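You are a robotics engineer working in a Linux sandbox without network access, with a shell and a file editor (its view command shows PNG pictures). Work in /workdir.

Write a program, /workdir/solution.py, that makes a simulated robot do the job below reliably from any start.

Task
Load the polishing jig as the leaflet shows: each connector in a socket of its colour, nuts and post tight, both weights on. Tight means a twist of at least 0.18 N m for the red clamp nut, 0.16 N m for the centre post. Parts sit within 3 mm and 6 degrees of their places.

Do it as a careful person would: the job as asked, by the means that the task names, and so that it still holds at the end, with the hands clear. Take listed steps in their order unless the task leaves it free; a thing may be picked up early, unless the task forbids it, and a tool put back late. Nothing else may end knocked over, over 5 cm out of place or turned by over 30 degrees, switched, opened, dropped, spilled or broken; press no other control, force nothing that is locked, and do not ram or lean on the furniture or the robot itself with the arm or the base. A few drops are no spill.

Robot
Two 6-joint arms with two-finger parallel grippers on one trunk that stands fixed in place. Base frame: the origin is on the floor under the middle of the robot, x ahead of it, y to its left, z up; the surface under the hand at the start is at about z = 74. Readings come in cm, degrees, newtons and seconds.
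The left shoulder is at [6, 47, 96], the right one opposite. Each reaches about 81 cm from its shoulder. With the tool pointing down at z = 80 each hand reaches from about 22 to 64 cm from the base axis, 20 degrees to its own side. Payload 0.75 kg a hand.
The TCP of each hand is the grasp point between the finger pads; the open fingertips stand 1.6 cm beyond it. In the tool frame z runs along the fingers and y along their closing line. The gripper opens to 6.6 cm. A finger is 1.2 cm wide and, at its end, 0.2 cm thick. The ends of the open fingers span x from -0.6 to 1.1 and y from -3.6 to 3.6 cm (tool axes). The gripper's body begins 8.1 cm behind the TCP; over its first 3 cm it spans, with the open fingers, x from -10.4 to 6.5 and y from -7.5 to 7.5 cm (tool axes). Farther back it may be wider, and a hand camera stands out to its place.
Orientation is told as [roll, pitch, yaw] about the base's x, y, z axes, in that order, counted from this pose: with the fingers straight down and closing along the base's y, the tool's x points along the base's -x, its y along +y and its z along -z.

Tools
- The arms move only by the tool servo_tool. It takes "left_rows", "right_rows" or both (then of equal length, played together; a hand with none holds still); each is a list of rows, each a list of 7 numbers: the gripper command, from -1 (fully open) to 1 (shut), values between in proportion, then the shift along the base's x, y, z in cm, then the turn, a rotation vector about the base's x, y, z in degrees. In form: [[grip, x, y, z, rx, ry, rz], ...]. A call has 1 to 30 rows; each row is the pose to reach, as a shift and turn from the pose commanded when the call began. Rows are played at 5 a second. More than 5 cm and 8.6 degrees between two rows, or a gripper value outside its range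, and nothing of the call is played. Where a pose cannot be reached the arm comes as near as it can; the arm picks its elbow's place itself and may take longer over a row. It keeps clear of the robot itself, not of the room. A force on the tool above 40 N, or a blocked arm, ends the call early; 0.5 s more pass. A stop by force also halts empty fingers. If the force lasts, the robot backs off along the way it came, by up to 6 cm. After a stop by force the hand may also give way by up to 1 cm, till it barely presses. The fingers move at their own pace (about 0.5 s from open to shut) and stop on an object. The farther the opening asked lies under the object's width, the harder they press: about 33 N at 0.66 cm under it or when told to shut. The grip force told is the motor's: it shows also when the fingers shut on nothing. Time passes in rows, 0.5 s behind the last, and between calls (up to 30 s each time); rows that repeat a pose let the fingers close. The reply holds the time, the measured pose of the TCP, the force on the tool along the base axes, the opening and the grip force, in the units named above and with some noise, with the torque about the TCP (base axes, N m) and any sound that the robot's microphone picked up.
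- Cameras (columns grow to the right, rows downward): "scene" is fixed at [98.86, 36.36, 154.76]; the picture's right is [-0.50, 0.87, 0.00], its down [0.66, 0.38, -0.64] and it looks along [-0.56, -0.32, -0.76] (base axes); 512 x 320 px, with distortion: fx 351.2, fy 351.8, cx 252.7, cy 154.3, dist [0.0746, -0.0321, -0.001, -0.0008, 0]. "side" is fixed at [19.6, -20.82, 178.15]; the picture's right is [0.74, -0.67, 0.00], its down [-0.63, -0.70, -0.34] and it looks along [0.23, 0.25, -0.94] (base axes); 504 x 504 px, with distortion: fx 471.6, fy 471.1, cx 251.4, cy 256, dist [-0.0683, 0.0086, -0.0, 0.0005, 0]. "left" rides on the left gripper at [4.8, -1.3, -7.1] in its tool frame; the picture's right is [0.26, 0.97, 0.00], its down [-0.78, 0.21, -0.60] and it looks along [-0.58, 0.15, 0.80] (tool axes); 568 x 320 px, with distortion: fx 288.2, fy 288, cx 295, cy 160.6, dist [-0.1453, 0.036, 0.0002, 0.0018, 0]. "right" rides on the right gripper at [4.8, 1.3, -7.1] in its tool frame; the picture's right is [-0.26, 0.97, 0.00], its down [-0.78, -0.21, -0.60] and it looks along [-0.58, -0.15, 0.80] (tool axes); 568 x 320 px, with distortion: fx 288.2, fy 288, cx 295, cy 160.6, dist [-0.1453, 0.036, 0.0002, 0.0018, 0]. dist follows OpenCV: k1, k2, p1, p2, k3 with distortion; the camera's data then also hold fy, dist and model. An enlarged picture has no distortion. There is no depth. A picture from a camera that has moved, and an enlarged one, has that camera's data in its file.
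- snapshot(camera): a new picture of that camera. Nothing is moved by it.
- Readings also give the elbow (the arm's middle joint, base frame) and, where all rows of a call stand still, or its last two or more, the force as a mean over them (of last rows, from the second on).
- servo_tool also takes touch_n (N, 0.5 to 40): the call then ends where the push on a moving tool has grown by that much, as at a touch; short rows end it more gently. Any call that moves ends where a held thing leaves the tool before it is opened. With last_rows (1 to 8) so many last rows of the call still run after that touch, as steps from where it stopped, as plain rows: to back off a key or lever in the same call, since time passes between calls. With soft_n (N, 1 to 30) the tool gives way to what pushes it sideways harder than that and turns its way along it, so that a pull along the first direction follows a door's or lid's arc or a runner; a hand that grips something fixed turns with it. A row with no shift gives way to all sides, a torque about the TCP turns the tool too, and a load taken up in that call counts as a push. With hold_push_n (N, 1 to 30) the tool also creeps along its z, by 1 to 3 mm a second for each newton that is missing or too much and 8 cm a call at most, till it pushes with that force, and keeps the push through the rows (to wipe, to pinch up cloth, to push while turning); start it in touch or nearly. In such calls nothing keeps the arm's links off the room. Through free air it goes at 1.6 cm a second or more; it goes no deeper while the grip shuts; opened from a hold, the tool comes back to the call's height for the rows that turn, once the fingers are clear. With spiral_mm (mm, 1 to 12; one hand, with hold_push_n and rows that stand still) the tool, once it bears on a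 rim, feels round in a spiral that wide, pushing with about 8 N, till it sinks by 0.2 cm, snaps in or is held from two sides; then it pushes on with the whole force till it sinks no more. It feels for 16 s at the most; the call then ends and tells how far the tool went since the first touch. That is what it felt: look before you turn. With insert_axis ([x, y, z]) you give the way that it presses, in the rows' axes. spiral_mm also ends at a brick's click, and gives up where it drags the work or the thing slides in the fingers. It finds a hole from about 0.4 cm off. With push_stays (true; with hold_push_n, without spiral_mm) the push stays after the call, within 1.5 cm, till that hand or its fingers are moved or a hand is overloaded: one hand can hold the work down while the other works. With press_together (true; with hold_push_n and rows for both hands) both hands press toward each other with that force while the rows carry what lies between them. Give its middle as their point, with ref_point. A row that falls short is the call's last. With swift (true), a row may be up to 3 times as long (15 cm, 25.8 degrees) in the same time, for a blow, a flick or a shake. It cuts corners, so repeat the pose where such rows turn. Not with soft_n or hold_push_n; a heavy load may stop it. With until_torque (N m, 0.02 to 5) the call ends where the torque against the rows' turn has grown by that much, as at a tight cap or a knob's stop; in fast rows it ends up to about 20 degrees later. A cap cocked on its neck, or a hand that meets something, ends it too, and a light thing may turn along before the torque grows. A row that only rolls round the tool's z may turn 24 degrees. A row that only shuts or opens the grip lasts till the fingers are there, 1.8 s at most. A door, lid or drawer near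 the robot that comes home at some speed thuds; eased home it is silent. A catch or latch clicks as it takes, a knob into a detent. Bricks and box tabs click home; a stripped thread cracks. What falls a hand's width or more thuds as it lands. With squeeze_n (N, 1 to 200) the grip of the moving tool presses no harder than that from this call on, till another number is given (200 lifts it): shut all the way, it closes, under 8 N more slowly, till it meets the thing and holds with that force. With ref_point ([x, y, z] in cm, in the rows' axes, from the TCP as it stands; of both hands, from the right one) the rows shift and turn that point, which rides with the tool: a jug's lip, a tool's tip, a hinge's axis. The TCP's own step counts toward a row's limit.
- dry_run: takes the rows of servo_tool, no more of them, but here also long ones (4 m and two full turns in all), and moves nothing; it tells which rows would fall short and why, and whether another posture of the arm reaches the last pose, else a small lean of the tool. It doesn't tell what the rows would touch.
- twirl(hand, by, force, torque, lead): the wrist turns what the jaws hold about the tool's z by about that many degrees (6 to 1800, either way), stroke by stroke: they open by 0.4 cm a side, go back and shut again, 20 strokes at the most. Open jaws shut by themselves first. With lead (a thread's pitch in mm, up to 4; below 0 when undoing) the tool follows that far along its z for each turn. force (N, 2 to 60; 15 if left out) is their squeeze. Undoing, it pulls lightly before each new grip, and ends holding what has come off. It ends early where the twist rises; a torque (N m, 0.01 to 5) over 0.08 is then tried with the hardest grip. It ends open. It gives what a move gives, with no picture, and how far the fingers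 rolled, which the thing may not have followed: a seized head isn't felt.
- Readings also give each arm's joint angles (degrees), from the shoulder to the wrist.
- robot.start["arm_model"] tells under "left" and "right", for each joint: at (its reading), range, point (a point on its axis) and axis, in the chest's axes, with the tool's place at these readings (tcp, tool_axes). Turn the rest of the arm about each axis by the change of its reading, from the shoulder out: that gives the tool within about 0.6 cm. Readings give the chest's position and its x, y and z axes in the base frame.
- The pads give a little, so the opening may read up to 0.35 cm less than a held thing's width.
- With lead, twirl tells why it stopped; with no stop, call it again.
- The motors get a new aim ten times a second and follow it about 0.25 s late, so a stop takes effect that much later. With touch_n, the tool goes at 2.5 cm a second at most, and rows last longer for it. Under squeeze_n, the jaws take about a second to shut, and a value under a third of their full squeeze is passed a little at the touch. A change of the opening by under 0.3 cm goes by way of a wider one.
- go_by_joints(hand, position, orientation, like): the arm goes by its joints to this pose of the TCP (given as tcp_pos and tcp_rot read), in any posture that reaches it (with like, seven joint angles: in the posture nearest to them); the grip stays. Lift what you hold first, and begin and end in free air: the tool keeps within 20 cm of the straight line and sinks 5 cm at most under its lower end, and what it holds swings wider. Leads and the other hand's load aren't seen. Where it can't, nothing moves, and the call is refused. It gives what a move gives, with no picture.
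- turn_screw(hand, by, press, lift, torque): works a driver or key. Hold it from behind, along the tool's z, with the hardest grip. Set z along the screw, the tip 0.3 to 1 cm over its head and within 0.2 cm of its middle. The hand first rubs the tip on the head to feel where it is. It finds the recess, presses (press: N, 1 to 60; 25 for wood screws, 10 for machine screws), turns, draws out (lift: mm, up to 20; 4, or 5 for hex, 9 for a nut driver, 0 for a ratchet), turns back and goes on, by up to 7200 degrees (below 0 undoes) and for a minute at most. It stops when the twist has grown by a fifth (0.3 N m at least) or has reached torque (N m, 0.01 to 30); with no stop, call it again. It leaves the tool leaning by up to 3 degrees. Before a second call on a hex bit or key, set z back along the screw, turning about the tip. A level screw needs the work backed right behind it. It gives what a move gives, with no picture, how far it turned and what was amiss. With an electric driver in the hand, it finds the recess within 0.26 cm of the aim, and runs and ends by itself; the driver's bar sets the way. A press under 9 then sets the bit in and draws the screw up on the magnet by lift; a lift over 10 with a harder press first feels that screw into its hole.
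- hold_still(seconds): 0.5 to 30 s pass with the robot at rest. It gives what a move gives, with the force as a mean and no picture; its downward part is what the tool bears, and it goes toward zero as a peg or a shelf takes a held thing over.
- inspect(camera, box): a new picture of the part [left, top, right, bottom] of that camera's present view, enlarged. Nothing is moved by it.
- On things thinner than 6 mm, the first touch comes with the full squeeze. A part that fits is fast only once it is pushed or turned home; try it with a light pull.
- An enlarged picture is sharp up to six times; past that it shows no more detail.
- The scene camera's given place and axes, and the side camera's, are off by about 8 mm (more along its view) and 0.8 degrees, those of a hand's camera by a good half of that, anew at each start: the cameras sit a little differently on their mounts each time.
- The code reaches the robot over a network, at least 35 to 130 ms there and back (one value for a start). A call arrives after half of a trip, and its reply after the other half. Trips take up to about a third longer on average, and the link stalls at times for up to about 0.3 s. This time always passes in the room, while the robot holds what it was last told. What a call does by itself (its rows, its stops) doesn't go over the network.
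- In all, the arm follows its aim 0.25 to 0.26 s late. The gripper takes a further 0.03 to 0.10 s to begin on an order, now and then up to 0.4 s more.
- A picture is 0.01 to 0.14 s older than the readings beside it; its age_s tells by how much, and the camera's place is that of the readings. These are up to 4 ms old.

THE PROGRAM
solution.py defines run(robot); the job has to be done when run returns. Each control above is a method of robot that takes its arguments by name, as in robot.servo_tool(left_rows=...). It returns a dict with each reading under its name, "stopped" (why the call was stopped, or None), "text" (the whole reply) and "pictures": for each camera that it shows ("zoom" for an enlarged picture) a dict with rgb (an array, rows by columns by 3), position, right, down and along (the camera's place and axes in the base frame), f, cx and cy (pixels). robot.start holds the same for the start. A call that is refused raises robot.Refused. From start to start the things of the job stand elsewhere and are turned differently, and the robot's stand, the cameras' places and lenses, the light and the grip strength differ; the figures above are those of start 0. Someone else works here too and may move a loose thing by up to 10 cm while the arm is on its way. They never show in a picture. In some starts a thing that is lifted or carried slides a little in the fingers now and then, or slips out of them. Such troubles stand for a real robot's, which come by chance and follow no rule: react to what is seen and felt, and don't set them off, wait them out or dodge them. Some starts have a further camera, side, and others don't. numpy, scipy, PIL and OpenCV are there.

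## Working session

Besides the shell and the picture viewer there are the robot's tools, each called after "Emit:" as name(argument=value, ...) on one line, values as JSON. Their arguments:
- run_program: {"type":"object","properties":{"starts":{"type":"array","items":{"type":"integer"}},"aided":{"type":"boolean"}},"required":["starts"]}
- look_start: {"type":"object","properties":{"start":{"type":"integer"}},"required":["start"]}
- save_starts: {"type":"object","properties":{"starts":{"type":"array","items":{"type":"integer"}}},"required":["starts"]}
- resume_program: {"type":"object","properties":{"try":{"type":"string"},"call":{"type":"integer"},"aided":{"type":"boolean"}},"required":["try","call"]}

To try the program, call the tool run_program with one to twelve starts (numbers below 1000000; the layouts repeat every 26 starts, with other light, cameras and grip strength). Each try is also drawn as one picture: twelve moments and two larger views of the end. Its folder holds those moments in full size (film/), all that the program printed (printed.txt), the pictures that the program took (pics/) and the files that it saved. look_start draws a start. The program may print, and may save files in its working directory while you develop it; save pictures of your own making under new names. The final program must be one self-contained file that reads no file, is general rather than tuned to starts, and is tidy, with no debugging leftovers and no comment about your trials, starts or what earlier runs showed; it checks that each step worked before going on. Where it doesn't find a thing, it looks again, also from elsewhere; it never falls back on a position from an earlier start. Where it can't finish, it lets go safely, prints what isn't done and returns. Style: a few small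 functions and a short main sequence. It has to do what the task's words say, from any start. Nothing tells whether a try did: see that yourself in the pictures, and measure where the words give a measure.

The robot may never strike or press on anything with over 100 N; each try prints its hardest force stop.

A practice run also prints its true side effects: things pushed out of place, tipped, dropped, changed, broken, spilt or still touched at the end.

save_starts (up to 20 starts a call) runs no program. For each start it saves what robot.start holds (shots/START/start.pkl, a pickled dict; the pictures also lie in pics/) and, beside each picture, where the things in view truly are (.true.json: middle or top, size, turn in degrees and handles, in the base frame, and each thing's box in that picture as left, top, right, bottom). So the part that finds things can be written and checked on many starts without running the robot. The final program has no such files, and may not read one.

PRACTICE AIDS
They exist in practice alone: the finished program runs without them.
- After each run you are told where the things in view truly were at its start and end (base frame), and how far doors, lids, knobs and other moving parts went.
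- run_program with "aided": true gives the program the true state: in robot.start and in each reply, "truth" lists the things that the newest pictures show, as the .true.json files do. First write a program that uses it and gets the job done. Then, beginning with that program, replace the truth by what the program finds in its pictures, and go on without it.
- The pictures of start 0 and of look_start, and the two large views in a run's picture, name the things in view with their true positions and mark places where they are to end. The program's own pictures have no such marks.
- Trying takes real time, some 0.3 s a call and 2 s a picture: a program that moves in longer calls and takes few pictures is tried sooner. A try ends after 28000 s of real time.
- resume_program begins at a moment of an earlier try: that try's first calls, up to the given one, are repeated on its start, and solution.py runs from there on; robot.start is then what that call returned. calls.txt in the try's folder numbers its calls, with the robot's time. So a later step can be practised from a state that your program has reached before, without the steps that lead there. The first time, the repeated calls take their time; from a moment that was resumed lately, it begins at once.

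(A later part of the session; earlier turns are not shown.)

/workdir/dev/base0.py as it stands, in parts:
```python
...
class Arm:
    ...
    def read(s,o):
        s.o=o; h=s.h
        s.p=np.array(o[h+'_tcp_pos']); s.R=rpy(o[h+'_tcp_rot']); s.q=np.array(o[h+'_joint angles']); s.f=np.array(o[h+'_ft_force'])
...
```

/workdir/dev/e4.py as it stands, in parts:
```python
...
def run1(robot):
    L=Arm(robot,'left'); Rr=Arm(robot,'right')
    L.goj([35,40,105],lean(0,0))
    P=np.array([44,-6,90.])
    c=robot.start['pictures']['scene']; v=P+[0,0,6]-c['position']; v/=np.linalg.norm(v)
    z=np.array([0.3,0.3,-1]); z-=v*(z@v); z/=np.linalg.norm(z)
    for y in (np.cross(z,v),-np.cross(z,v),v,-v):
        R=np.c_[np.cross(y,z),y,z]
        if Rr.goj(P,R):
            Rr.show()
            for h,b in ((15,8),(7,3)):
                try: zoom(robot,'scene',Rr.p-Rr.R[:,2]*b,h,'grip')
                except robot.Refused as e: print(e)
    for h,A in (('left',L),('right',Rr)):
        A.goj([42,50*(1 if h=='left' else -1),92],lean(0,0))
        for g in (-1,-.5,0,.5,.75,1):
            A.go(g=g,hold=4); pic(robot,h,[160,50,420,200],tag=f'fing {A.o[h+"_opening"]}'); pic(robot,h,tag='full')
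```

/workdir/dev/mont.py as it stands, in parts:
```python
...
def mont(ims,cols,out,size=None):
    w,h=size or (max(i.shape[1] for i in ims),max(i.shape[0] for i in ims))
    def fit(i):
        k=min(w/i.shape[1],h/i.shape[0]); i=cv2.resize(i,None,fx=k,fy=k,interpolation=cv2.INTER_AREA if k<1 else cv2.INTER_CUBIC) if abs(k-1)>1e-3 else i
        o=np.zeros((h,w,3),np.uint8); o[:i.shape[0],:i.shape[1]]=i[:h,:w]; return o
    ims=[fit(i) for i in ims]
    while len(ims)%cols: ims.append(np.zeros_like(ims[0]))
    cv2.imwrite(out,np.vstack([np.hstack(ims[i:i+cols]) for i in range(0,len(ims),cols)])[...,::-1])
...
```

View /workdir/tmp/m.png

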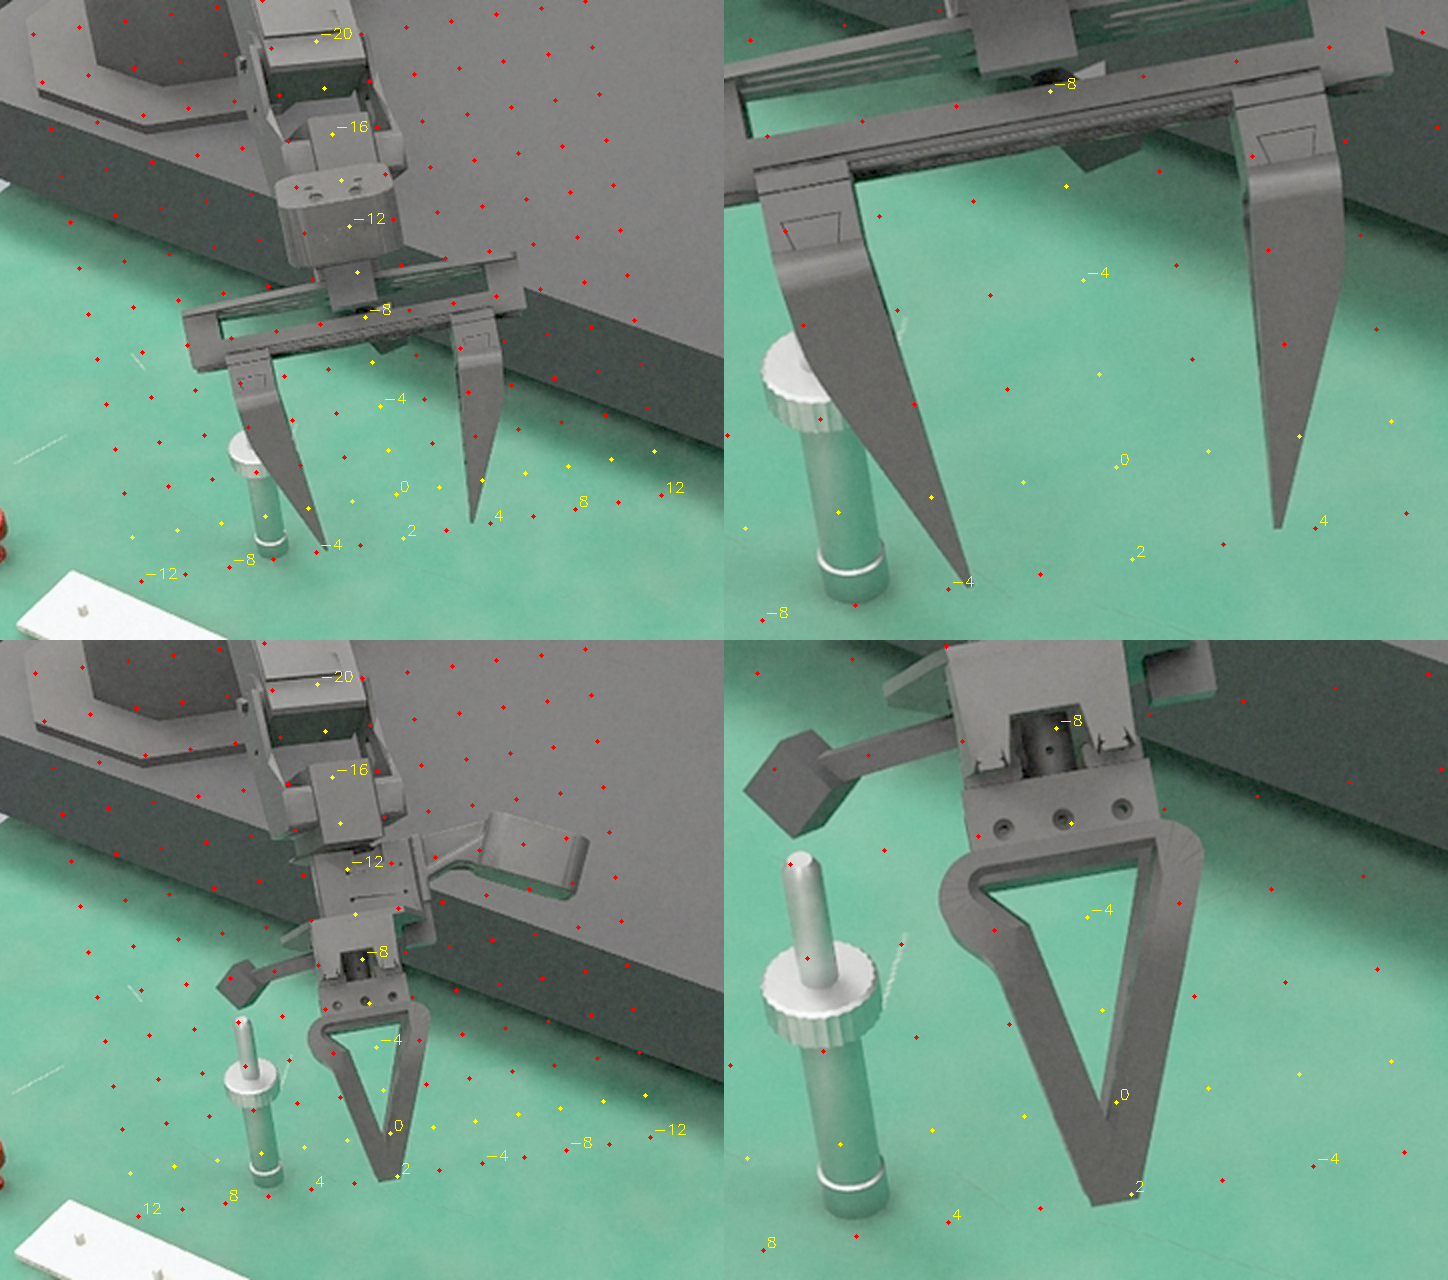

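```bash
cd /workdir; mkdir -p src; cat > src/a_geo.py <<'E'
"""Loads the polishing jig: connectors, clamp bars, nuts, centre post, ring weights.

Lengths are in cm, angles in degrees; poses are 4 x 4 matrices in the base frame.
"""
from itertools import product

import cv2
import numpy as np
from scipy.spatial import ConvexHull
from scipy.spatial.transform import Rotation

TABLE = 74.0
UP = np.array([0.0, 0.0, 1.0])


# ---------------------------------------------------------------- poses

def pose(place=(0, 0, 0), turn=(0, 0, 0)):
    """The pose at a place, turned by a rotation vector."""
    T = np.eye(4)
    T[:3, :3] = cv2.Rodrigues(np.radians(np.asarray(turn, float)))[0]
    T[:3, 3] = place
    return T


def spin(axis, angle):
    """Turns about axis 0, 1 or 2, for one angle or an array of them."""
    a = np.radians(angle)
    i, j = (axis + 1) % 3, (axis + 2) % 3
    T = np.broadcast_to(np.eye(4), np.shape(a) + (4, 4)).copy()
    T[..., i, i] = T[..., j, j] = np.cos(a)
    T[..., j, i], T[..., i, j] = np.sin(a), -np.sin(a)
    return T


def inv(T):
    return np.linalg.inv(T)


def norm(v):
    return np.linalg.norm(v, axis=-1)


def unit(v):
    return v / (norm(v)[..., None] + 1e-12)


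def carry(T, points):
    return np.asarray(points, float) @ T[:3, :3].T + T[:3, 3]


def raised(T, height):
    return pose(UP * height) @ T


def nudge(T, step):
    """T shifted by step[:3] and turned about its own origin by step[3:], both along the base's axes."""
    out = pose(turn=step[3:]) @ T
    out[:3, 3] = T[:3, 3] + step[:3]
    return out


def gap(A, B):
    """The step that nudges B into A."""
    turn = Rotation.from_matrix(A[:3, :3] @ B[:3, :3].T).as_rotvec(degrees=True)
    return np.r_[A[:3, 3] - B[:3, 3], turn]


def lever(arm):
    """Maps a small step about one point to the same step about a point that far from it."""
    M = np.eye(6)
    M[:3, 3:] = np.radians(np.cross(np.eye(3), arm).T)
    return M


def spread(*sigmas):
    return np.diag(np.square(np.array(sigmas, float)))


def tilt_of(T):
    return np.degrees(np.arccos(np.clip(T[..., 2, 2], -1, 1)))


# ---------------------------------------------------------------- shapes

class Shape:
    """Convex solids with colours, and points along the edges that a camera can find."""

    def __init__(self, pitch=0.12):
        self.pitch = pitch
        self.planes, self.firsts, self.colours = np.zeros((0, 4)), [], np.zeros((0, 3))
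        self.edges, self.rounds, self.skin = np.zeros((0, 7)), [], np.zeros((0, 3))

    def along(self, a, b, pitch):
        count = int(np.ceil(norm(b - a) / pitch))
        return a + np.outer((np.arange(count) + 0.5) / count, b - a)

    def outline(self, corners, drawn=False):
        """Edges through the corners; drawn ones lie flat on a face, as the rims of holes do."""
        corners = np.asarray(corners, float)
        for a, b in zip(corners, corners[1:]):
            points = self.along(a, b, self.pitch)
            self.edges = np.r_[self.edges, np.c_[points, np.tile(np.r_[unit(b - a), drawn], (len(points), 1))]]
        return self

    def circle(self, x, y, z, radius, drawn=False):
        a = np.linspace(0, 2 * np.pi, max(int(2 * np.pi * radius / self.pitch), 16), endpoint=False)
        c, s, o = np.cos(a), np.sin(a), np.zeros(len(a))
        self.edges = np.r_[self.edges, np.c_[x + radius * c, y + radius * s, z + o, -s, c, o, o + drawn]]
        return self

    def solid(self, corners, colour, edged=True):
        corners = np.asarray(corners, float)
        hull = ConvexHull(corners)
        planes = hull.equations[np.unique(hull.equations.round(4) + 0.0, axis=0, return_index=True)[1]]
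        self.firsts.append(len(self.planes))
        self.planes = np.r_[self.planes, planes]
        self.colours = np.r_[self.colours, np.tile(colour, (len(planes), 1))]
        for i, k in product(range(len(hull.simplices)), range(3)):
            j = hull.neighbors[i, k]
            bend = hull.equations[i, :3] @ hull.equations[j, :3]
            if i < j and bend < 0.99:
                a, b = corners[np.delete(hull.simplices[i], k)]
                self.skin = np.r_[self.skin, [a, b], self.along(a, b, max(0.4, 2 * self.pitch))]
                if edged:
                    self.outline([a, b])
        self.skin = np.unique(self.skin.round(2), axis=0)
        return self

    def box(self, size, z0, colour, at=np.eye(4), edged=True):
        x, y, z = size
        return self.solid(carry(at, list(product((-x / 2, x / 2), (-y / 2, y / 2), (z0, z0 + z)))), colour, edged)

    def round(self, r0, z0, r1, z1, colour, x=0.0, y=0.0, rims=(True, True), sides=True):
        """A cylinder or cone that stands along z."""
        a = np.linspace(0, 2 * np.pi, 12 if max(r0, r1) < 0.7 else 20, endpoint=False)
        ends = ((r0, z0), (r1, z1))
        self.solid([(x + r * np.cos(t), y + r * np.sin(t), z) for r, z in ends for t in a], colour, False)
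        for (r, z), rim in zip(ends, rims):
            if rim:
                self.circle(x, y, z, r)
        if sides:
            self.rounds.append((x, y, r0, z0, r1, z1))
        return self

    def contour(self, eye):
        """Edge points (place, direction, drawn) as seen from eye, with the flanks of round parts."""
        found = [self.edges]
        for x, y, r0, z0, r1, z1 in self.rounds:
            far = np.hypot(eye[0] - x, eye[1] - y)
            radius = r0 + (r1 - r0) * (eye[2] - z0) / (z1 - z0)
            if far > abs(radius) * 1.1:
                for side in (-1, 1):
                    t = np.arctan2(eye[1] - y, eye[0] - x) + side * np.arccos(radius / far)
                    a, b = (np.array([x + r * np.cos(t), y + r * np.sin(t), z]) for r, z in ((r0, z0), (r1, z1)))
                    points = self.along(a, b, self.pitch)
                    found.append(np.c_[points, np.tile(np.r_[unit(b - a), 0], (len(points), 1))])
        return np.concatenate(found)

    def cast(self, eye, rays):
        """For each ray from eye: how far along it the shape is met (inf for never), and on which plane."""
        slope = (rays @ self.planes[:, :3].T).astype(np.float32)
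        slope[slope == 0] = 1e-9
        t = -(self.planes @ np.r_[eye, 1]).astype(np.float32) / slope
        entering = np.where(slope < 0, t, -np.inf)
        enter = np.maximum.reduceat(entering, self.firsts, axis=1)
        leave = np.minimum.reduceat(np.where(slope > 0, t, np.inf), self.firsts, axis=1)
        depth = np.where((enter < leave) & (leave > 0), enter, np.inf).min(axis=1)
        return depth, (entering == depth[:, None]).argmax(axis=1)

    def clearance(self, points):
        """How far each point lies outside the shape, at least (negative inside)."""
        beyond = points @ self.planes[:, :3].T + self.planes[:, 3]
        return np.maximum.reduceat(beyond, self.firsts, axis=-1).min(axis=-1)
E
cat > src/c_vision.py <<'E'


# ---------------------------------------------------------------- pictures

class View:
    """An undistorted picture with the pose of its camera (x right, y down, z along)."""

    def __init__(self, picture, T=None):
        self.rgb = picture["rgb"].astype(np.float32) / 255
        self.f, self.centre = picture["f"], np.array([picture["cx"], picture["cy"]])
        self.size = np.array(self.rgb.shape[1::-1])
        self.T = camera_pose(picture) if T is None else T
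        self.blurs = {}

    def project(self, points):
        local = carry(inv(self.T), points)
        return self.centre + self.f * local[..., :2] / np.maximum(local[..., 2:], 0.1)

    def rays(self, pixels):
        flat = (np.asarray(pixels, float) - self.centre) / self.f
        return np.concatenate([flat, np.ones_like(flat[..., :1])], axis=-1) @ self.T[:3, :3].T

    def on_level(self, pixels, z):
        rays = self.rays(pixels)
        return self.T[:3, 3] + rays * ((z - self.T[2, 3]) / np.minimum(rays[..., 2:], -1e-3))

    def holds(self, pixels, margin=3):
        return ((pixels > margin) & (pixels < self.size - 1 - margin)).all(axis=-1)

    def colours(self, pixels, blur):
        """Colours at a two-dimensional array of pixels."""
        if blur not in self.blurs:
            self.blurs[blur] = cv2.GaussianBlur(self.rgb, (0, 0), blur)
        return cv2.remap(self.blurs[blur], pixels.astype(np.float32), None, cv2.INTER_LINEAR,
                         borderMode=cv2.BORDER_REPLICATE)


def camera_pose(picture):
    T = pose(picture["position"])
    T[:3, :3] = Rotation.from_matrix(np.c_[picture["right"], picture["down"], picture["along"]]).as_matrix()
    return T


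def render(view, bodies, pixels):
    """Depth, expected colour and index of the body (-1 for the table) at these pixels."""
    rays, eye = view.rays(pixels), view.T[:3, 3]
    depth, colour, which = np.full(len(rays), np.inf), np.tile(GREEN, (len(rays), 1)), np.full(len(rays), -1)
    for index, (shape, T) in enumerate(bodies):
        low, high = shape.skin.min(axis=0), shape.skin.max(axis=0)
        near = np.flatnonzero(norm(np.cross(unit(rays), carry(T, (low + high) / 2) - eye)) < norm(high - low) / 2)
        if len(near):
            far, plane = shape.cast(carry(inv(T), eye), rays[near] @ T[:3, :3])
            front = far < depth[near]
            near, plane = near[front], plane[front]
            light = 0.55 + 0.45 * np.clip(shape.planes[plane, :3] @ T[2, :3], -0.4, 1)
            depth[near], colour[near], which[near] = far[front], shape.colours[plane] * light[:, None], index
    return depth, colour, which


class Edges:
    """The edge points of a shape that a view should show, and the step in colour expected across each."""

    def __init__(self, view, shape, T, others, most=500):
        found = shape.contour(carry(inv(T), view.T[:3, 3]))
        world = carry(T, found[:, :3])
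        pixels = view.project(world)
        tangent = view.project(world + 0.01 * found[:, 3:6] @ T[:3, :3].T) - pixels
        depth = carry(inv(view.T), world)[:, 2]
        keep = np.flatnonzero(view.holds(pixels) & (depth > 2) & (norm(tangent) * depth / view.f > 0.002))
        if len(keep) > 3 * most:
            keep = keep[np.linspace(0, len(keep) - 1, 3 * most).astype(int)]
        bodies = [(shape, T)] + list(others)
        keep = keep[render(view, bodies, pixels[keep])[0] > depth[keep] - 0.08]
        normal = unit(tangent[keep]) @ [[0, 1], [-1, 0]]
        reach = np.maximum(1.5, 0.05 * view.f / depth[keep])[:, None]
        sides = [render(view, bodies, pixels[keep] + side * reach * normal) for side in (-1, 1)]
        step = sides[1][1] - sides[0][1]
        drawn = found[keep, 6] > 0
        good = (drawn | ~(norm(step) < 0.04)) & np.all([(s[2] < 1) | (s[0] > depth[keep]) for s in sides], axis=0)
        self.blind = (drawn | np.isnan(step[:, 0]))[good]
        self.step = unit(np.nan_to_num(step[good]))
        self.points, self.normal = found[keep[good], :3], normal[good]

    def jacobian(self, view, T):
        """Pixels of the points, and how far each moves (right, down) for a small step of the pose."""
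        world = carry(T, self.points)
        local = carry(inv(view.T), world)
        axes = view.T[:3, :3].T
        by_shift = (axes[:2] - (local[:, :2] / local[:, 2:])[:, :, None] * axes[2]) * (view.f / local[:, 2:, None])
        by_turn = np.radians(np.cross((world - T[:3, 3])[:, None], by_shift))
        return view.project(world), np.concatenate([by_shift, by_turn], axis=2)

    def match(self, steps, some=slice(None)):
        """How well steps in colour (point, sample, channel) agree with the expected ones."""
        size = np.sqrt(np.einsum("psc,psc->ps", steps, steps)) + 1e-6
        along = np.maximum(np.einsum("psc,pc->ps", steps, self.step[some].astype(np.float32)), 0)
        return np.where(self.blind[some, None], 0.7 * size, along * along / size)

    def seek(self, view, pixels, reach):
        """Offset along its normal of the likeliest edge near each point, and how strong that edge is."""
        stride = max(reach / 10, 0.5)
        offsets = np.arange(-12, 13) * stride
        line = pixels[:, None] + offsets[:, None] * self.normal[:, None]
        aside = 1.2 * (self.normal @ [[0, 1], [-1, 0]])[:, None]
        colours = sum(view.colours(line + k * aside, max(0.7, round(stride * 0.7, 1))) for k in (-1, 0, 1)) / 3
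        score = self.match(colours[:, 4:] - colours[:, :-4])
        peak = (score[:, 1:-1] >= score[:, :-2]) & (score[:, 1:-1] >= score[:, 2:])
        best = (peak * np.sqrt(score[:, 1:-1]) * np.exp(-0.7 * (offsets[3:-3] / reach) ** 2)).argmax(axis=1)
        a, b, c = (score[np.arange(len(score)), best + k] for k in range(3))
        shift = np.clip(0.5 * (a - c) / np.minimum(a - 2 * b + c, -1e-6), -0.5, 0.5)
        return offsets[best + 3] + shift * stride, b * peak.any(axis=1)


class Fit:
    """A shape's pose as one view shows it: T, what the edges tell of it (info), and the share found (score)."""

    def __init__(self, view, shape, guess, doubt, others=(), start=None, reaches=(12, 8, 5, 3, 2)):
        self.T, self.info, self.score, self.count = guess if start is None else start, np.zeros((6, 6)), 0.0, 0
        prior = inv(doubt + 1e-8 * np.eye(6))
        for reach in reaches:
            edges = Edges(view, shape, self.T, others)
            if len(edges.points) < 12:
                self.score = 0.0
                return
            pixels, moves = edges.jacobian(view, self.T)
            J = np.einsum("pi,pik->pk", edges.normal, moves)
            offset, strength = edges.seek(view, pixels, reach)
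            trust = np.clip(strength / 0.08 - 0.2, 0, 1) * min(1, 60 / len(J)) / (0.15 + reach / 8) ** 2
            step, pull = np.zeros(6), prior @ gap(guess, self.T)
            for width in np.array([1, 0.7, 0.5, 0.35, 0.3, 0.3]) * max(reach, 2.5):
                weight = trust / (1 + ((offset - J @ step) / width) ** 2) ** 2
                self.info = J.T @ (weight[:, None] * J)
                step = np.linalg.solve(self.info + prior, J.T @ (weight * offset) - pull)
            self.T = nudge(self.T, step)
            self.found = (np.abs(offset - J @ step) < 1.2) & (strength > 0.025)
            self.edges, self.count, self.score = edges, len(J), self.found.mean()
        self.doubt = inv(self.info + prior)


def search(view, shape, guess, doubt, others=(), keep=3):
    """Poses within the doubt about a guess at which the picture looks most like the shape."""
    edges = Edges(view, shape, guess, others, 200)
    if len(edges.points) < 12:
        return []
    some = np.linspace(0, len(edges.points) - 1, 110).astype(int)
    pixels, moves = (a[some] for a in edges.jacobian(view, guess))
    normal = edges.normal[some, None]
    root = np.linalg.cholesky(doubt + 1e-8 * np.eye(6))
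    moves = moves @ root
    _, sizes, axes = np.linalg.svd(moves.reshape(-1, 6) / np.sqrt(len(some)), full_matrices=False)
    rng = np.random.default_rng(0)
    tries = np.r_[np.zeros((1, 6)), rng.normal(size=(2500, 6))]
    for width in np.clip(sizes[0] / 4, 2, min(12, max(2, np.ptp(pixels, axis=0).min() / 6))) * np.array([1, .7, .5]):
        at = pixels[:, None] + (moves @ tries.T).transpose(0, 2, 1)
        sides = [view.colours(at + k * max(width, 1.5) * normal, round(max(width * 0.6, 0.7), 1)) for k in (-1, 1)]
        score = np.sqrt(np.minimum(edges.match(sides[1] - sides[0], some), 0.4)).mean(axis=0)
        best = tries[np.argsort(0.002 * (tries ** 2).sum(axis=1) - score)[:40]]
        scatter = rng.normal(size=(1200, 6)) * np.minimum(0.7 * width / (sizes + 1e-6), 0.6)
        tries = np.r_[best, np.repeat(best, 30, axis=0) + scatter @ axes]
    chosen = []
    for one in best:
        if all(norm((one - other) @ axes.T * sizes) > 6 for other in chosen):
            chosen.append(one)
    return [nudge(guess, root @ one) for one in chosen[:keep]]


def find(view, shape, guess, doubt, others=()):
    """The best fit of a shape within the doubt about a guess."""
    best = Fit(view, shape, guess, doubt, others)
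    if best.score < 0.85:
        for start in search(view, shape, guess, doubt, others):
            fit = Fit(view, shape, guess, doubt, others, start, (8, 5, 3, 2))
            if fit.score * np.sqrt(fit.count) > best.score * np.sqrt(best.count):
                best = fit
    return best
E
cat > dev/models0.py <<'E'
GREEN=np.array([.2,.5,.35]); WHITE=np.array([.85,.85,.83]); BLACK=np.array([.14,.14,.15]); RED=np.array([.85,.1,.1]); GOLD=np.array([.9,.75,.3]); MIRROR=np.full(3,np.nan); GREY=np.array([.75,.76,.74])
COLOURS=dict(blue=np.array([.15,.22,.8]),teal=np.array([.1,.62,.62]),beige=np.array([.85,.73,.5]))
def jig(R=3.7,T=1.8,sr=1.5,st=1.7,sh=1.0,ir=1.1,it=1.3,rs=.3,top=4.1,rt=.2,hc=.6,rc=.3,F=5.6,RS=3.7):
    s=Shape(0.15)
    c=[(F/np.cos(np.pi/6)*np.cos(a),F/np.cos(np.pi/6)*np.sin(a)) for a in np.radians(np.arange(30,391,60))]
    s.solid([(x,y,z) for x,y in c[:6] for z in (-1,0)],WHITE,False).outline([(x,y,0) for x,y in c])
    s.box((14.4,15,1),-2,BLACK,edged=False)
    for k,col in enumerate(('blue','beige','teal')):
        A=spin(2,120*k)
        for t in (-T,T):
            B=A@pose((R,t,0)); s.box((sr,st,sh),0,COLOURS[col],B)
            s.outline(carry(B,[(-ir/2,-it/2,sh),(ir/2,-it/2,sh),(ir/2,it/2,sh),(-ir/2,it/2,sh),(-ir/2,-it/2,sh)]),True)
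        x,y,_=carry(A,(RS,0,0)); s.round(rs,0,rs,top-.15,MIRROR,x,y,(False,False)).circle(x,y,top,rt,True)
    s.round(rc,0,rc,hc-.1,MIRROR,0,0,(False,False)).circle(0,0,hc,rt,True)
    return s
def conn(col='blue',a=1.0,b=.8,h=2.4,r0=.3,r1=.17,H=4.6):
    return Shape(.08).box((a,b,h),0,COLOURS[col]).round(r0,h,r1,H,GREY,rims=(False,True))
def rack(dx=3.6,dy=2.0,a=1.7,b=1.5,h=.8,ia=1.2,ib=1.0,A=12.4,B=9.0,ch=2.4,r0=.3,r1=.17,ca=1.0,cb=.8,H=4.6,cols=None):
    s=Shape(.15).box((A,B,.6),0,WHITE)
    for i,(x,y) in enumerate(product((-dx,0,dx),(-dy,dy))):
        P=pose((x,y,.6)); s.box((a,b,h),0,WHITE*.9,P)
        if cols: s.box((ca,cb,ch),0,COLOURS[cols[i]],P).round(r0,.6+ch,r1,.6+H,GREY,x,y,(False,True))
    return s
def bar(d=1.8,r=.35,rc=.35):
    s=Shape().box((5.6,1.8,.8),0,BLACK)
    for x in (-d,0,d): s.circle(x,0,.8,r if x else rc,True)
    return s
def nut(rf=.8,hf=.25,rs=.55,hs=1.9,rh=1.28,H=2.9,rt=1.2,hc=2.8):
    return Shape(.1).round(rf,0,rf,hf,RED).round(rs,hf,rs,hs,RED,rims=(False,False)).round(rh,hs,rh,hc,RED,rims=(True,False)).round(rh,hc,rt,H,RED,rims=(False,True),sides=False)
def weight(rt=2.32,rh=.55,R=2.4):
    return Shape(.15).round(R,0,R,1.3,MIRROR,rims=(True,False)).round(R,1.3,rt,1.4,GOLD,rims=(False,True),sides=False).circle(0,0,1.4,rh,True)
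def post(rf=.9,hf=.8,rb=.8,h0=7.0,h1=8.0,rc=1.47,rt=1.38,rr=.45,h2=11.2,r2=.28):
    return (Shape(.15).round(rf,0,rf,hf,MIRROR).round(rb,hf,rb,h0,MIRROR,rims=(False,False)).round(rc,h0,rc,h1-.1,MIRROR,rims=(True,False)).round(rc,h1-.1,rt,h1,WHITE,rims=(False,True),sides=False)
        .round(rr,h1,rr,h2,MIRROR,rims=(False,False)).round(rr,h2,r2,11.58,MIRROR,rims=(False,False)).round(r2,11.58,r2,11.6,WHITE,rims=(False,True),sides=False))
def finger(tipx0=-.3,tipx1=.75,tz=1.6,ty=.15,y0=0.,xa=-2.45,xb=2.1,yi=.7,yo=2.3,yib=.55,yob=2.1):
    s=Shape(.1)
    s.solid([(x,y,tz) for x in (tipx0,tipx1) for y in (y0,y0+ty)]+[(xa,yi,-5.6),(xa,yo+.6,-5.6),(xb,yib,-3.6),(xb,yob,-3.6)],BLACK)
    return s
def fingers(T,opening,f=None):
    f=f or FINGER
    return [(f,T@pose((0,opening/2,0))),(f,T@np.diag([1,-1,1,1.])@pose((0,opening/2,0)))]
FINGER=finger()
E
cat > dev/viz.py <<'E'
def draw(view,fits,g=.7,k=1):
    im=(255*view.rgb**g).astype(np.uint8); im=cv2.resize(im,None,fx=k,fy=k,interpolation=cv2.INTER_CUBIC)
    for f in fits:
        if not hasattr(f,'edges'): continue
        for u,ok in zip(view.project(carry(f.T,f.edges.points)),f.found):
            cv2.circle(im,tuple((((u+.5)*k-.5)*16).round().astype(int).tolist()),12,(255,255,0) if ok else (255,0,255),-1,cv2.LINE_AA,4)
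    cv2.putText(im,' '.join(f'{f.score:.2f}/{f.count}' for f in fits),(4,14),0,.45,(255,255,255),1)
    return im
E
cat > dev/env0.py <<'E'
import sys,pickle,time; sys.path.insert(0,'/workdir/dev'); from mont import mont
for f in ('src/a_geo.py','dev/models0.py','src/c_vision.py','dev/viz.py'): exec(open('/workdir/'+f).read())
np.set_printoptions(precision=2, suppress=True, linewidth=200)
def toolpose(o,h):
    T=pose(o[h+'_tcp_pos']); T[:3,:3]=Rotation.from_euler('xyz',o[h+'_tcp_rot'],degrees=True).as_matrix()@np.diag([-1.,1,-1]); return T
def load(run,i):
    d=RUNS.setdefault(run,None) or pickle.load(open(f'/workdir/runs/{run}/log.pkl','rb')); RUNS[run]=d
    p=dict(d['pics'][i]); o=d['log'][p['log']-1]['o']
    if 'dist' in p:
        K=np.array([[p['f'],0,p['cx']],[0,p['fy'],p['cy']],[0,0,1]]); p['rgb']=cv2.undistort(p['rgb'],K,p['dist'])
    v=View(p); v.p=p; v.o=o
    if p['cam'] in ('left','right'):
        v.tool=toolpose(o,p['cam']); v.fingers=fingers(v.tool,o[p['cam']+'_opening'])
    else: v.fingers=[]
    return v
RUNS={}
def camdoubt(v,T,s=.5,a=3):
    L=lever(T[:3,3]-v.tool[:3,3]); return L@spread(s,s,s,a,a,a)@L.T
E
cat > tmp/an.py <<'E'
exec(open('dev/env0.py').read())
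J=jig(); ims=[]
for i in range(10,18):
    v=load('008_start0',i); G=pose((51,2,76)); t=time.time()
    f=find(v,J,G,camdoubt(v,G),v.fingers)
    Tt=G@inv(f.T)@v.tool
    print(i,f.score,f.count,gap(Tt,v.tool),v.o['left_joint angles'],time.time()-t)
    ims.append(draw(v,[f]))
mont(ims[:6],2,'tmp/m.png')
E
python3 tmp/an.py
```

```text
10 0.548582995951417 988 [ 0.32  0.94 -0.3   2.01  2.3   0.32] [44.7, 48.1, 0.0, 54.2, 0.8, 63.4, -0.5] 0.14397215843200684
11 0.431640625 1024 [ 0.14  0.97 -0.24  2.09  1.68  0.  ] [44.7, 48.1, 0.0, 54.2, 0.8, 63.4, -0.5] 0.1936492919921875
12 0.5531496062992126 1016 [ 0.4   1.14 -0.7   2.04  2.36  0.62] [44.9, 35.1, 0.0, 90.0, 1.4, 22.0, -1.4] 0.1291675567626953
13 0.4423828125 1024 [ 0.46  1.08 -0.34  3.06  4.2   0.56] [44.9, 35.1, 0.0, 90.0, 1.4, 22.0, -1.4] 0.21667242050170898
14 0.4923258559622196 847 [ 0.73  1.36 -0.4   3.7   2.3   2.15] [54.6, 37.8, 0.0, 81.8, -35.8, 38.0, 63.6] 0.15299487113952637
15 0.3983926521239954 871 [ 0.64  1.37 -0.35  2.86  1.98  2.75] [54.6, 37.8, 0.0, 81.8, -35.8, 38.0, 63.6] 0.1990981101989746
16 0.5051975051975052 962 [ 0.46  0.32  0.06  2.15  2.95 -0.72] [35.0, 38.0, 0.0, 81.2, 36.9, 39.4, -64.8] 0.11037278175354004
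17 0.3913470993117011 1017 [ 0.38  0.51 -0.07  1.07  2.56 -0.86] [35.0, 38.0, 0.0, 81.2, 36.9, 39.4, -64.8] 0.1527872085571289
```

View /workdir/tmp/m.png

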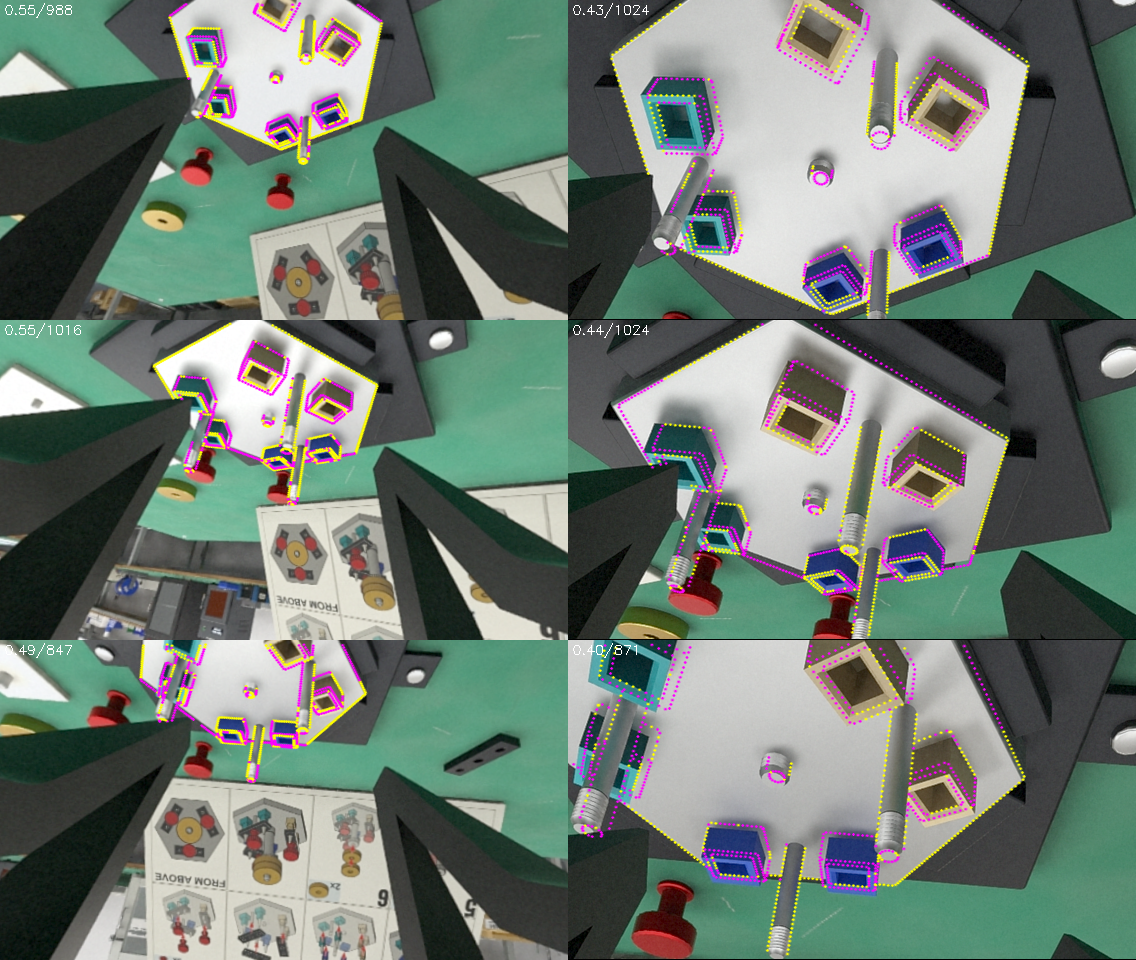

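```bash
cd /workdir; cat > dev/calib.py <<'E'
from scipy.spatial import cKDTree
def calib(make,P,free,obs,iters=6,reach=(8,6,4,3,3,2,2,2),sig=.3):
    """obs: list of [view, guess, doubt, T, extra kwargs]"""
    P=dict(P); P0=dict(P)
    for it in range(iters):
        n=len(free); H=np.eye(n)/sig**2; g=np.array([(P0[k]-P[k])/sig**2 for k in free]); fits=[]; cache={}
        for ob in obs:
            v,G,D,T,kw=ob; key=str(kw)
            if key not in cache: cache[key]=(make(**P,**kw),[[make(**{**P,k:P[k]+d},**kw) for d in (1e-4,-1e-4)] for k in free])
            S,SS=cache[key]
            r=reach[min(it,len(reach)-1)]
            f=Fit(v,S,G,D,v.fingers,T,(r,r)); ob[3]=f.T; fits.append(f)
            if not f.count: continue
            e=Edges(v,S,f.T,v.fingers); u,M=e.jacobian(v,f.T); J=np.einsum('pi,pik->pk',e.normal,M); off,st=e.seek(v,u,r)
            eye=carry(inv(f.T),v.T[:3,3]); K=[]
            for pair in SS:
                c=[]
                for S2,d in zip(pair,(1e-4,-1e-4)):
                    C=S2.contour(eye)[:,:3]; dist,ix=cKDTree(C).query(e.points); k=np.einsum('pi,pi->p',e.normal,v.project(carry(f.T,C[ix]))-u)/d; k[dist>5e-4]=np.nan; c.append(k)
                K.append(np.nan_to_num(np.where(np.isnan(c[0]),c[1],c[0])))
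            K=np.array(K).T; w=np.clip(st/.08-.2,0,1)/(1+(off/(r*.4))**2)**2
            A=J.T@(w[:,None]*J)+inv(D+1e-8*np.eye(6)); B=J.T@(w[:,None]*K); a=J.T@(w*off)+inv(D+1e-8*np.eye(6))@gap(G,f.T)
            H+=K.T@(w[:,None]*K)-B.T@np.linalg.solve(A,B); g+=K.T@(w*off)-B.T@np.linalg.solve(A,a)
        d=np.linalg.solve(H,g)
        for k,x in zip(free,d): P[k]+=x
    print({k:(round(float(P[k]),3),round(float(s),3)) for k,s in zip(free,np.sqrt(np.diag(inv(H))))},[round(float(f.score),2) for f in fits])
    return P,fits
import inspect as _i
def defaults(f): return {k:p.default for k,p in _i.signature(f).parameters.items() if isinstance(p.default,(int,float))}
E
cat > tmp/an.py <<'E'
exec(open('dev/env0.py').read()); exec(open('dev/calib.py').read())
P=defaults(jig); P.update(R=3.8,RS=3.8,sr=1.4,st=1.6,ir=1.05,it=1.25); J=jig(**P); obs=[]
for run,i in [('008_start0',i) for i in range(10,18)]:
    v=load(run,i); G=pose((51,2,76)); D=camdoubt(v,G)
    obs.append([v,G,D,find(v,J,G,D,v.fingers).T,{}])
P,fits=calib(jig,P,[k for k in P if k!='F'],obs,8)
ims=[draw(o[0],[f]) for o,f in zip(obs,fits)][1:4:2]
for o,f in zip(obs,fits): print(gap(o[1]@inv(f.T)@o[0].tool,o[0].tool))
cols=['teal','beige','blue','teal','beige','blue']
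P=defaults(rack); K=rack(**P,cols=cols); obs=[]
for i in range(10):
    v=load('008_start0',i); G=pose((46.1,27.65,74),(0,0,-92)); D=camdoubt(v,G)
    obs.append([v,G,D,find(v,K,G,D,v.fingers).T,dict(cols=cols)])
P,fits=calib(rack,P,[k for k in P if k not in('A','B','ia','ib')],obs,8)
for o,f in zip(obs,fits): print(gap(o[1]@inv(f.T)@o[0].tool,o[0].tool))
ims+=[draw(o[0],[f]) for o,f in zip(obs,fits)][1:8:2]
mont(ims,2,'tmp/m.png')
E
python3 tmp/an.py
```

```text
{'R': (3.84, 0.001), 'T': (1.921, 0.001), 'sr': (1.425, 0.003), 'st': (1.585, 0.003), 'sh': (1.118, 0.002), 'ir': (1.041, 0.004), 'it': (1.203, 0.004), 'rs': (0.284, 0.001), 'top': (4.126, 0.008), 'rt': (0.207, 0.007), 'hc': (0.524, 0.011), 'rc': (0.398, 0.006), 'RS': (3.837, 0.002)} [0.82, 0.88, 0.81, 0.88, 0.8, 0.85, 0.78, 0.87]
[ 0.17  1.16 -0.31  1.2   1.79  0.06]
[ 0.15  1.16 -0.31  1.18  1.77  0.04]
[ 0.33  1.25 -0.73  1.25  1.71  0.66]
[ 0.3   1.25 -0.72  1.26  1.71  0.61]
[ 0.48  1.58 -0.59  2.42  0.58  2.  ]
[ 0.46  1.6  -0.57  2.32  0.67  1.91]
[ 0.27  0.69 -0.25 -0.53  1.88 -0.59]
[ 0.25  0.7  -0.22 -0.5   1.93 -0.64]
{'dx': (3.631, 0.002), 'dy': (2.018, 0.001), 'a': (1.638, 0.003), 'b': (1.465, 0.003), 'h': (0.819, 0.003), 'ch': (2.507, 0.004), 'r0': (0.323, 0.003), 'r1': (0.16, 0.001), 'ca': (0.982, 0.003), 'cb': (0.81, 0.003), 'H': (4.644, 0.004)} [0.71, 0.77, 0.8, 0.82, 0.82, 0.81, 0.8, 0.8, 0.82, 0.79]
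[-0.14  0.75  0.22  0.37  1.75  0.13]
[-0.14  0.75  0.24  0.32  1.83  0.1 ]
[-0.    1.11 -0.22  0.98  1.63  0.81]
[-0.01  1.1  -0.24  0.97  1.64  0.76]
[ 0.26  0.26  0.25 -1.84  1.5  -0.42]
[ 0.26  0.25  0.24 -1.84  1.53 -0.46]
[-0.02  1.34  0.01  2.45  0.94  1.62]
[-0.01  1.32  0.    2.44  0.99  1.6 ]
[ 0.58  0.06  0.57 -2.85  0.79 -0.56]
[ 0.56  0.05  0.56 -2.84  0.8  -0.59]
```

View /workdir/tmp/m.png

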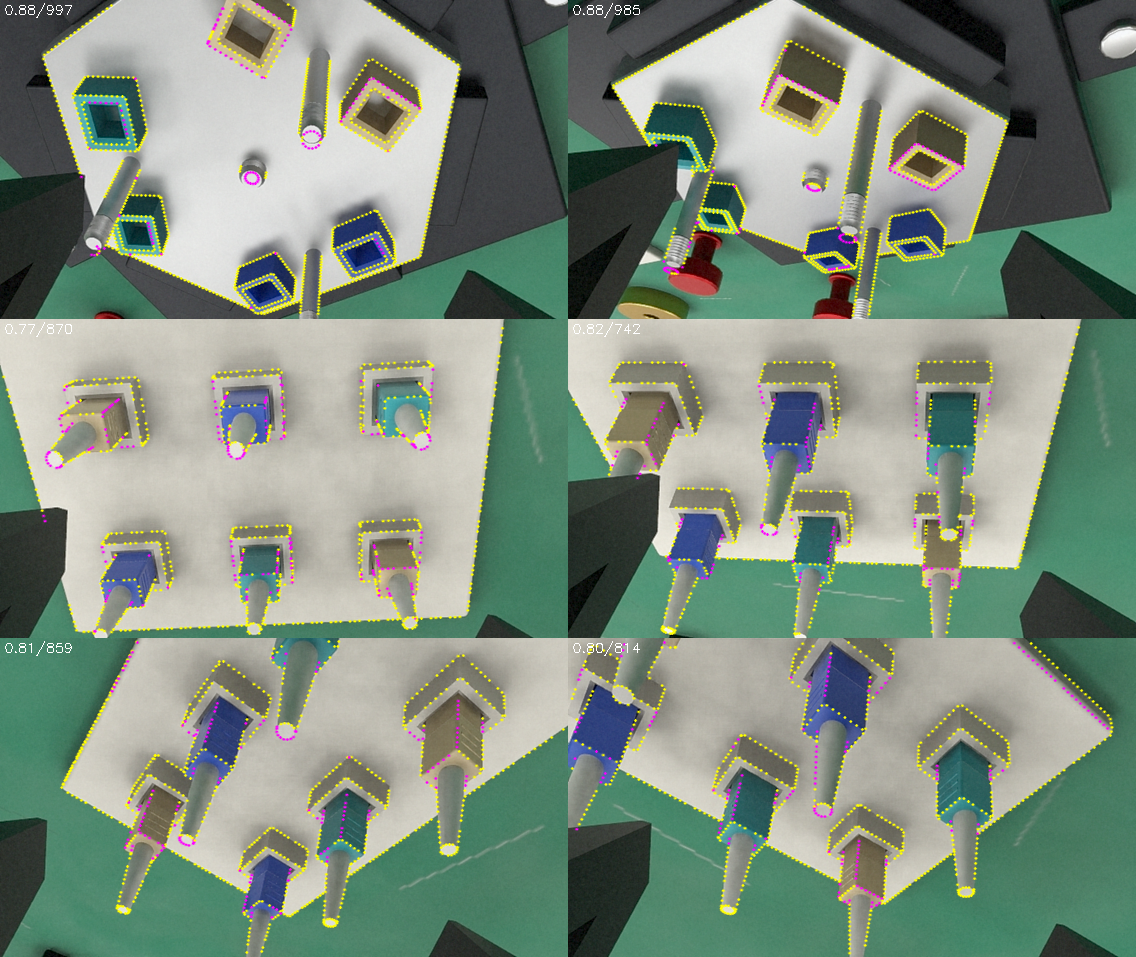

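```bash
cd /workdir; cat > tmp/an.py <<'E'
exec(open('dev/env0.py').read()); exec(open('dev/calib.py').read())
P=defaults(jig); P.update(R=3.8,RS=3.8,T=1.9,sr=1.41,st=1.57,sh=1.1,ir=1.03,it=1.2,F=5.55,rs=.28,top=4.0,rc=.4,hc=.55); J=jig(**P); obs=[]
for run,i in [('008_start0',i) for i in range(11,18,2)]:
    v=load(run,i); G=pose((51,2,76)); D=camdoubt(v,G)
    obs.append([v,G,D,find(v,J,G,D,v.fingers).T,{}])
P,fits=calib(jig,P,[k for k in P if k!='R'],obs,8)
ims=[]
def do(make,items,fixed,upd={},show=None):
    P=defaults(make); P.update(upd); S=make(**P); obs=[]
    for run,i,G,extra in items:
        v=load(run,i); D=(camdoubt(v,G,.6,2.5) if v.fingers else spread(1.5,1.5,.5,1,1,1))+extra
        obs.append([v,G,D,find(v,S,G,D,v.fingers).T,{}])
    P,fits=calib(make,P,[k for k in P if k not in fixed],obs,8,sig=.15)
    for i,(o,f) in enumerate(zip(obs,fits)):
        if show is None or i in show: ims.append(draw(o[0],[f]))
Z=np.zeros((6,6))
do(bar,[('008_start0',18,pose((59.2,19.3,74),(0,0,163)),Z)],[],dict(d=1.9))
N=pose((43.1,-34.7,74))
L=pose((34.2,-33,75.1))@spin(2,-13)@spin(1,-76)@pose((0,0,-1.45))
lying=[]
for i in (8,10):
    v=load('009_start0',i); S=nut()
    c=[find(v,S,pose((34.2,-33,75.1))@spin(2,a)@spin(1,76)@pose((0,0,-1.45)),spread(1.5,1.5,.3,3,3,15)) for a in range(0,360,30)]
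    b=max(c,key=lambda f:f.score*f.count**.5); lying.append(('009_start0',i,b.T,spread(0,0,0,3,3,3)))
do(nut,[('008_start0',20,N,Z),('008_start0',21,N,Z),('008_start0',13,pose((55.7,-9.3,74)),Z),('008_start0',15,pose((61.9,-4.7,74)),Z),('009_start0',5,pose((55.7,-9.3,74)),Z)]+lying,['H'],show=(0,1,6))
W=pose((53.3,-37.1,74))
do(weight,[('008_start0',22,W,Z),('008_start0',23,W,Z)],['rt'],dict(rt=2.3),show=(1,))
Q=pose((34.7,-21.3,74))
do(post,[('009_start0',i,Q,Z) for i in (2,3,5,6,8,9)],[],dict(h0=6.8,h1=7.8,rr=.48),show=(0,1,3,4))
mont(ims,3,'tmp/m.png')
E
python3 tmp/an.py
```

```text
{'T': (1.901, 0.001), 'sr': (1.411, 0.003), 'st': (1.57, 0.003), 'sh': (1.105, 0.003), 'ir': (1.034, 0.004), 'it': (1.194, 0.004), 'rs': (0.282, 0.001), 'top': (3.864, 0.005), 'rt': (0.2, 0.003), 'hc': (0.512, 0.011), 'rc': (0.394, 0.006), 'F': (5.54, 0.002), 'RS': (3.8, 0.002)} [0.89, 0.9, 0.87, 0.91]
{'d': (1.91, 0.007), 'r': (0.344, 0.004), 'rc': (0.374, 0.006)} [0.91]Traceback (most recent call last):
  File "/workdir/tmp/an.py", line 25, in <module>
    do(nut,[('008_start0',20,N,Z),('008_start0',21,N,Z),('008_start0',13,pose((55.7,-9.3,74)),Z),('008_start0',15,pose((61.9,-4.7,74)),Z),('009_start0',5,pose((55.7,-9.3,74)),Z)]+lying,['H'],show=(0,1,6))
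    ~~^^^^^^^^^^^^^^^^^^^^^^^^^^^^^^^^^^^^^^^^^^^^^^^^^^^^^^^^^^^^^^^^^^^^^^^^^^^^^^^^^^^^^^^^^^^^^^^^^^^^^^^^^^^^^^^^^^^^^^^^^^^^^^^^^^^^^^^^^^^^^^^^^^^^^^^^^^^^^^^^^^^^^^^^^^^^^^^^^^^^^^^^^^^^^^^^^^^^^^
  File "/workdir/tmp/an.py", line 13, in do
    P,fits=calib(make,P,[k for k in P if k not in fixed],obs,8,sig=.15)
           ~~~~~^^^^^^^^^^^^^^^^^^^^^^^^^^^^^^^^^^^^^^^^^^^^^^^^^^^^^^^
  File "<string>", line 14, in calib
  File "<string>", line 105, in seek
  File "<string>", line 105, in <genexpr>
  File "<string>", line 34, in colours
cv2.error: OpenCV(4.12.0) /io/opencv/modules/imgproc/src/imgwarp.cpp:1703: error: (-215:Assertion failed) !_map1.empty() in function 'remap'
```

View /workdir/tmp/m.png

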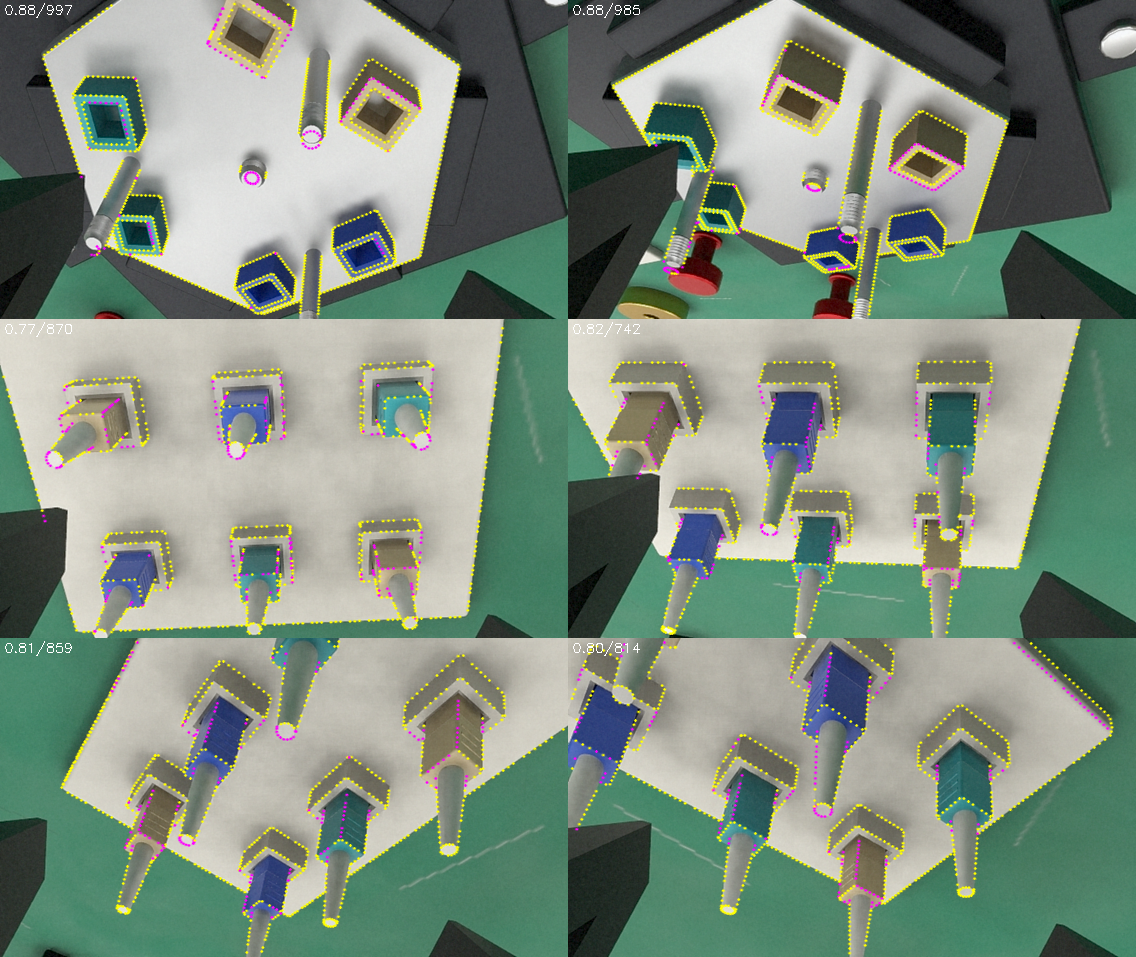

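```bash
cd /workdir; sed -i '1a import os\nif os.path.exists("/workdir/tmp/m.png"): os.remove("/workdir/tmp/m.png")' dev/env0.py; sed -i 's/if not f.count: continue/if f.score<.15: continue/; s/e=Edges(v,S,f.T,v.fingers); u,M/e=f.edges; u,M/' dev/calib.py; sed -i 's/^P,fits=calib(jig.*//' tmp/an.py; python3 tmp/an.py
```

```text
{'d': (1.91, 0.007), 'r': (0.344, 0.004), 'rc': (0.374, 0.006)} [0.92]
{'rf': (0.802, 0.15), 'hf': (0.257, 0.15), 'rs': (0.55, 0.15), 'hs': (1.999, 0.145), 'rh': (1.304, 0.15), 'rt': (1.129, 0.149), 'hc': (2.8, 0.15)} [0.0, 0.18, 0.05, 0.0, 0.0, 0.0, 0.0]
{'rh': (0.55, 0.15), 'R': (2.4, 0.15)} [0.04, 0.04]
{'rf': (0.9, 0.15), 'hf': (0.8, 0.15), 'rb': (0.8, 0.15), 'h0': (6.8, 0.15), 'h1': (7.283, 0.126), 'rc': (1.47, 0.15), 'rt': (1.179, 0.071), 'rr': (0.48, 0.15), 'h2': (11.2, 0.15), 'r2': (-0.21, 0.07)} [0.7, 0.37, 0.0, 0.0, 0.0, 0.0]
```

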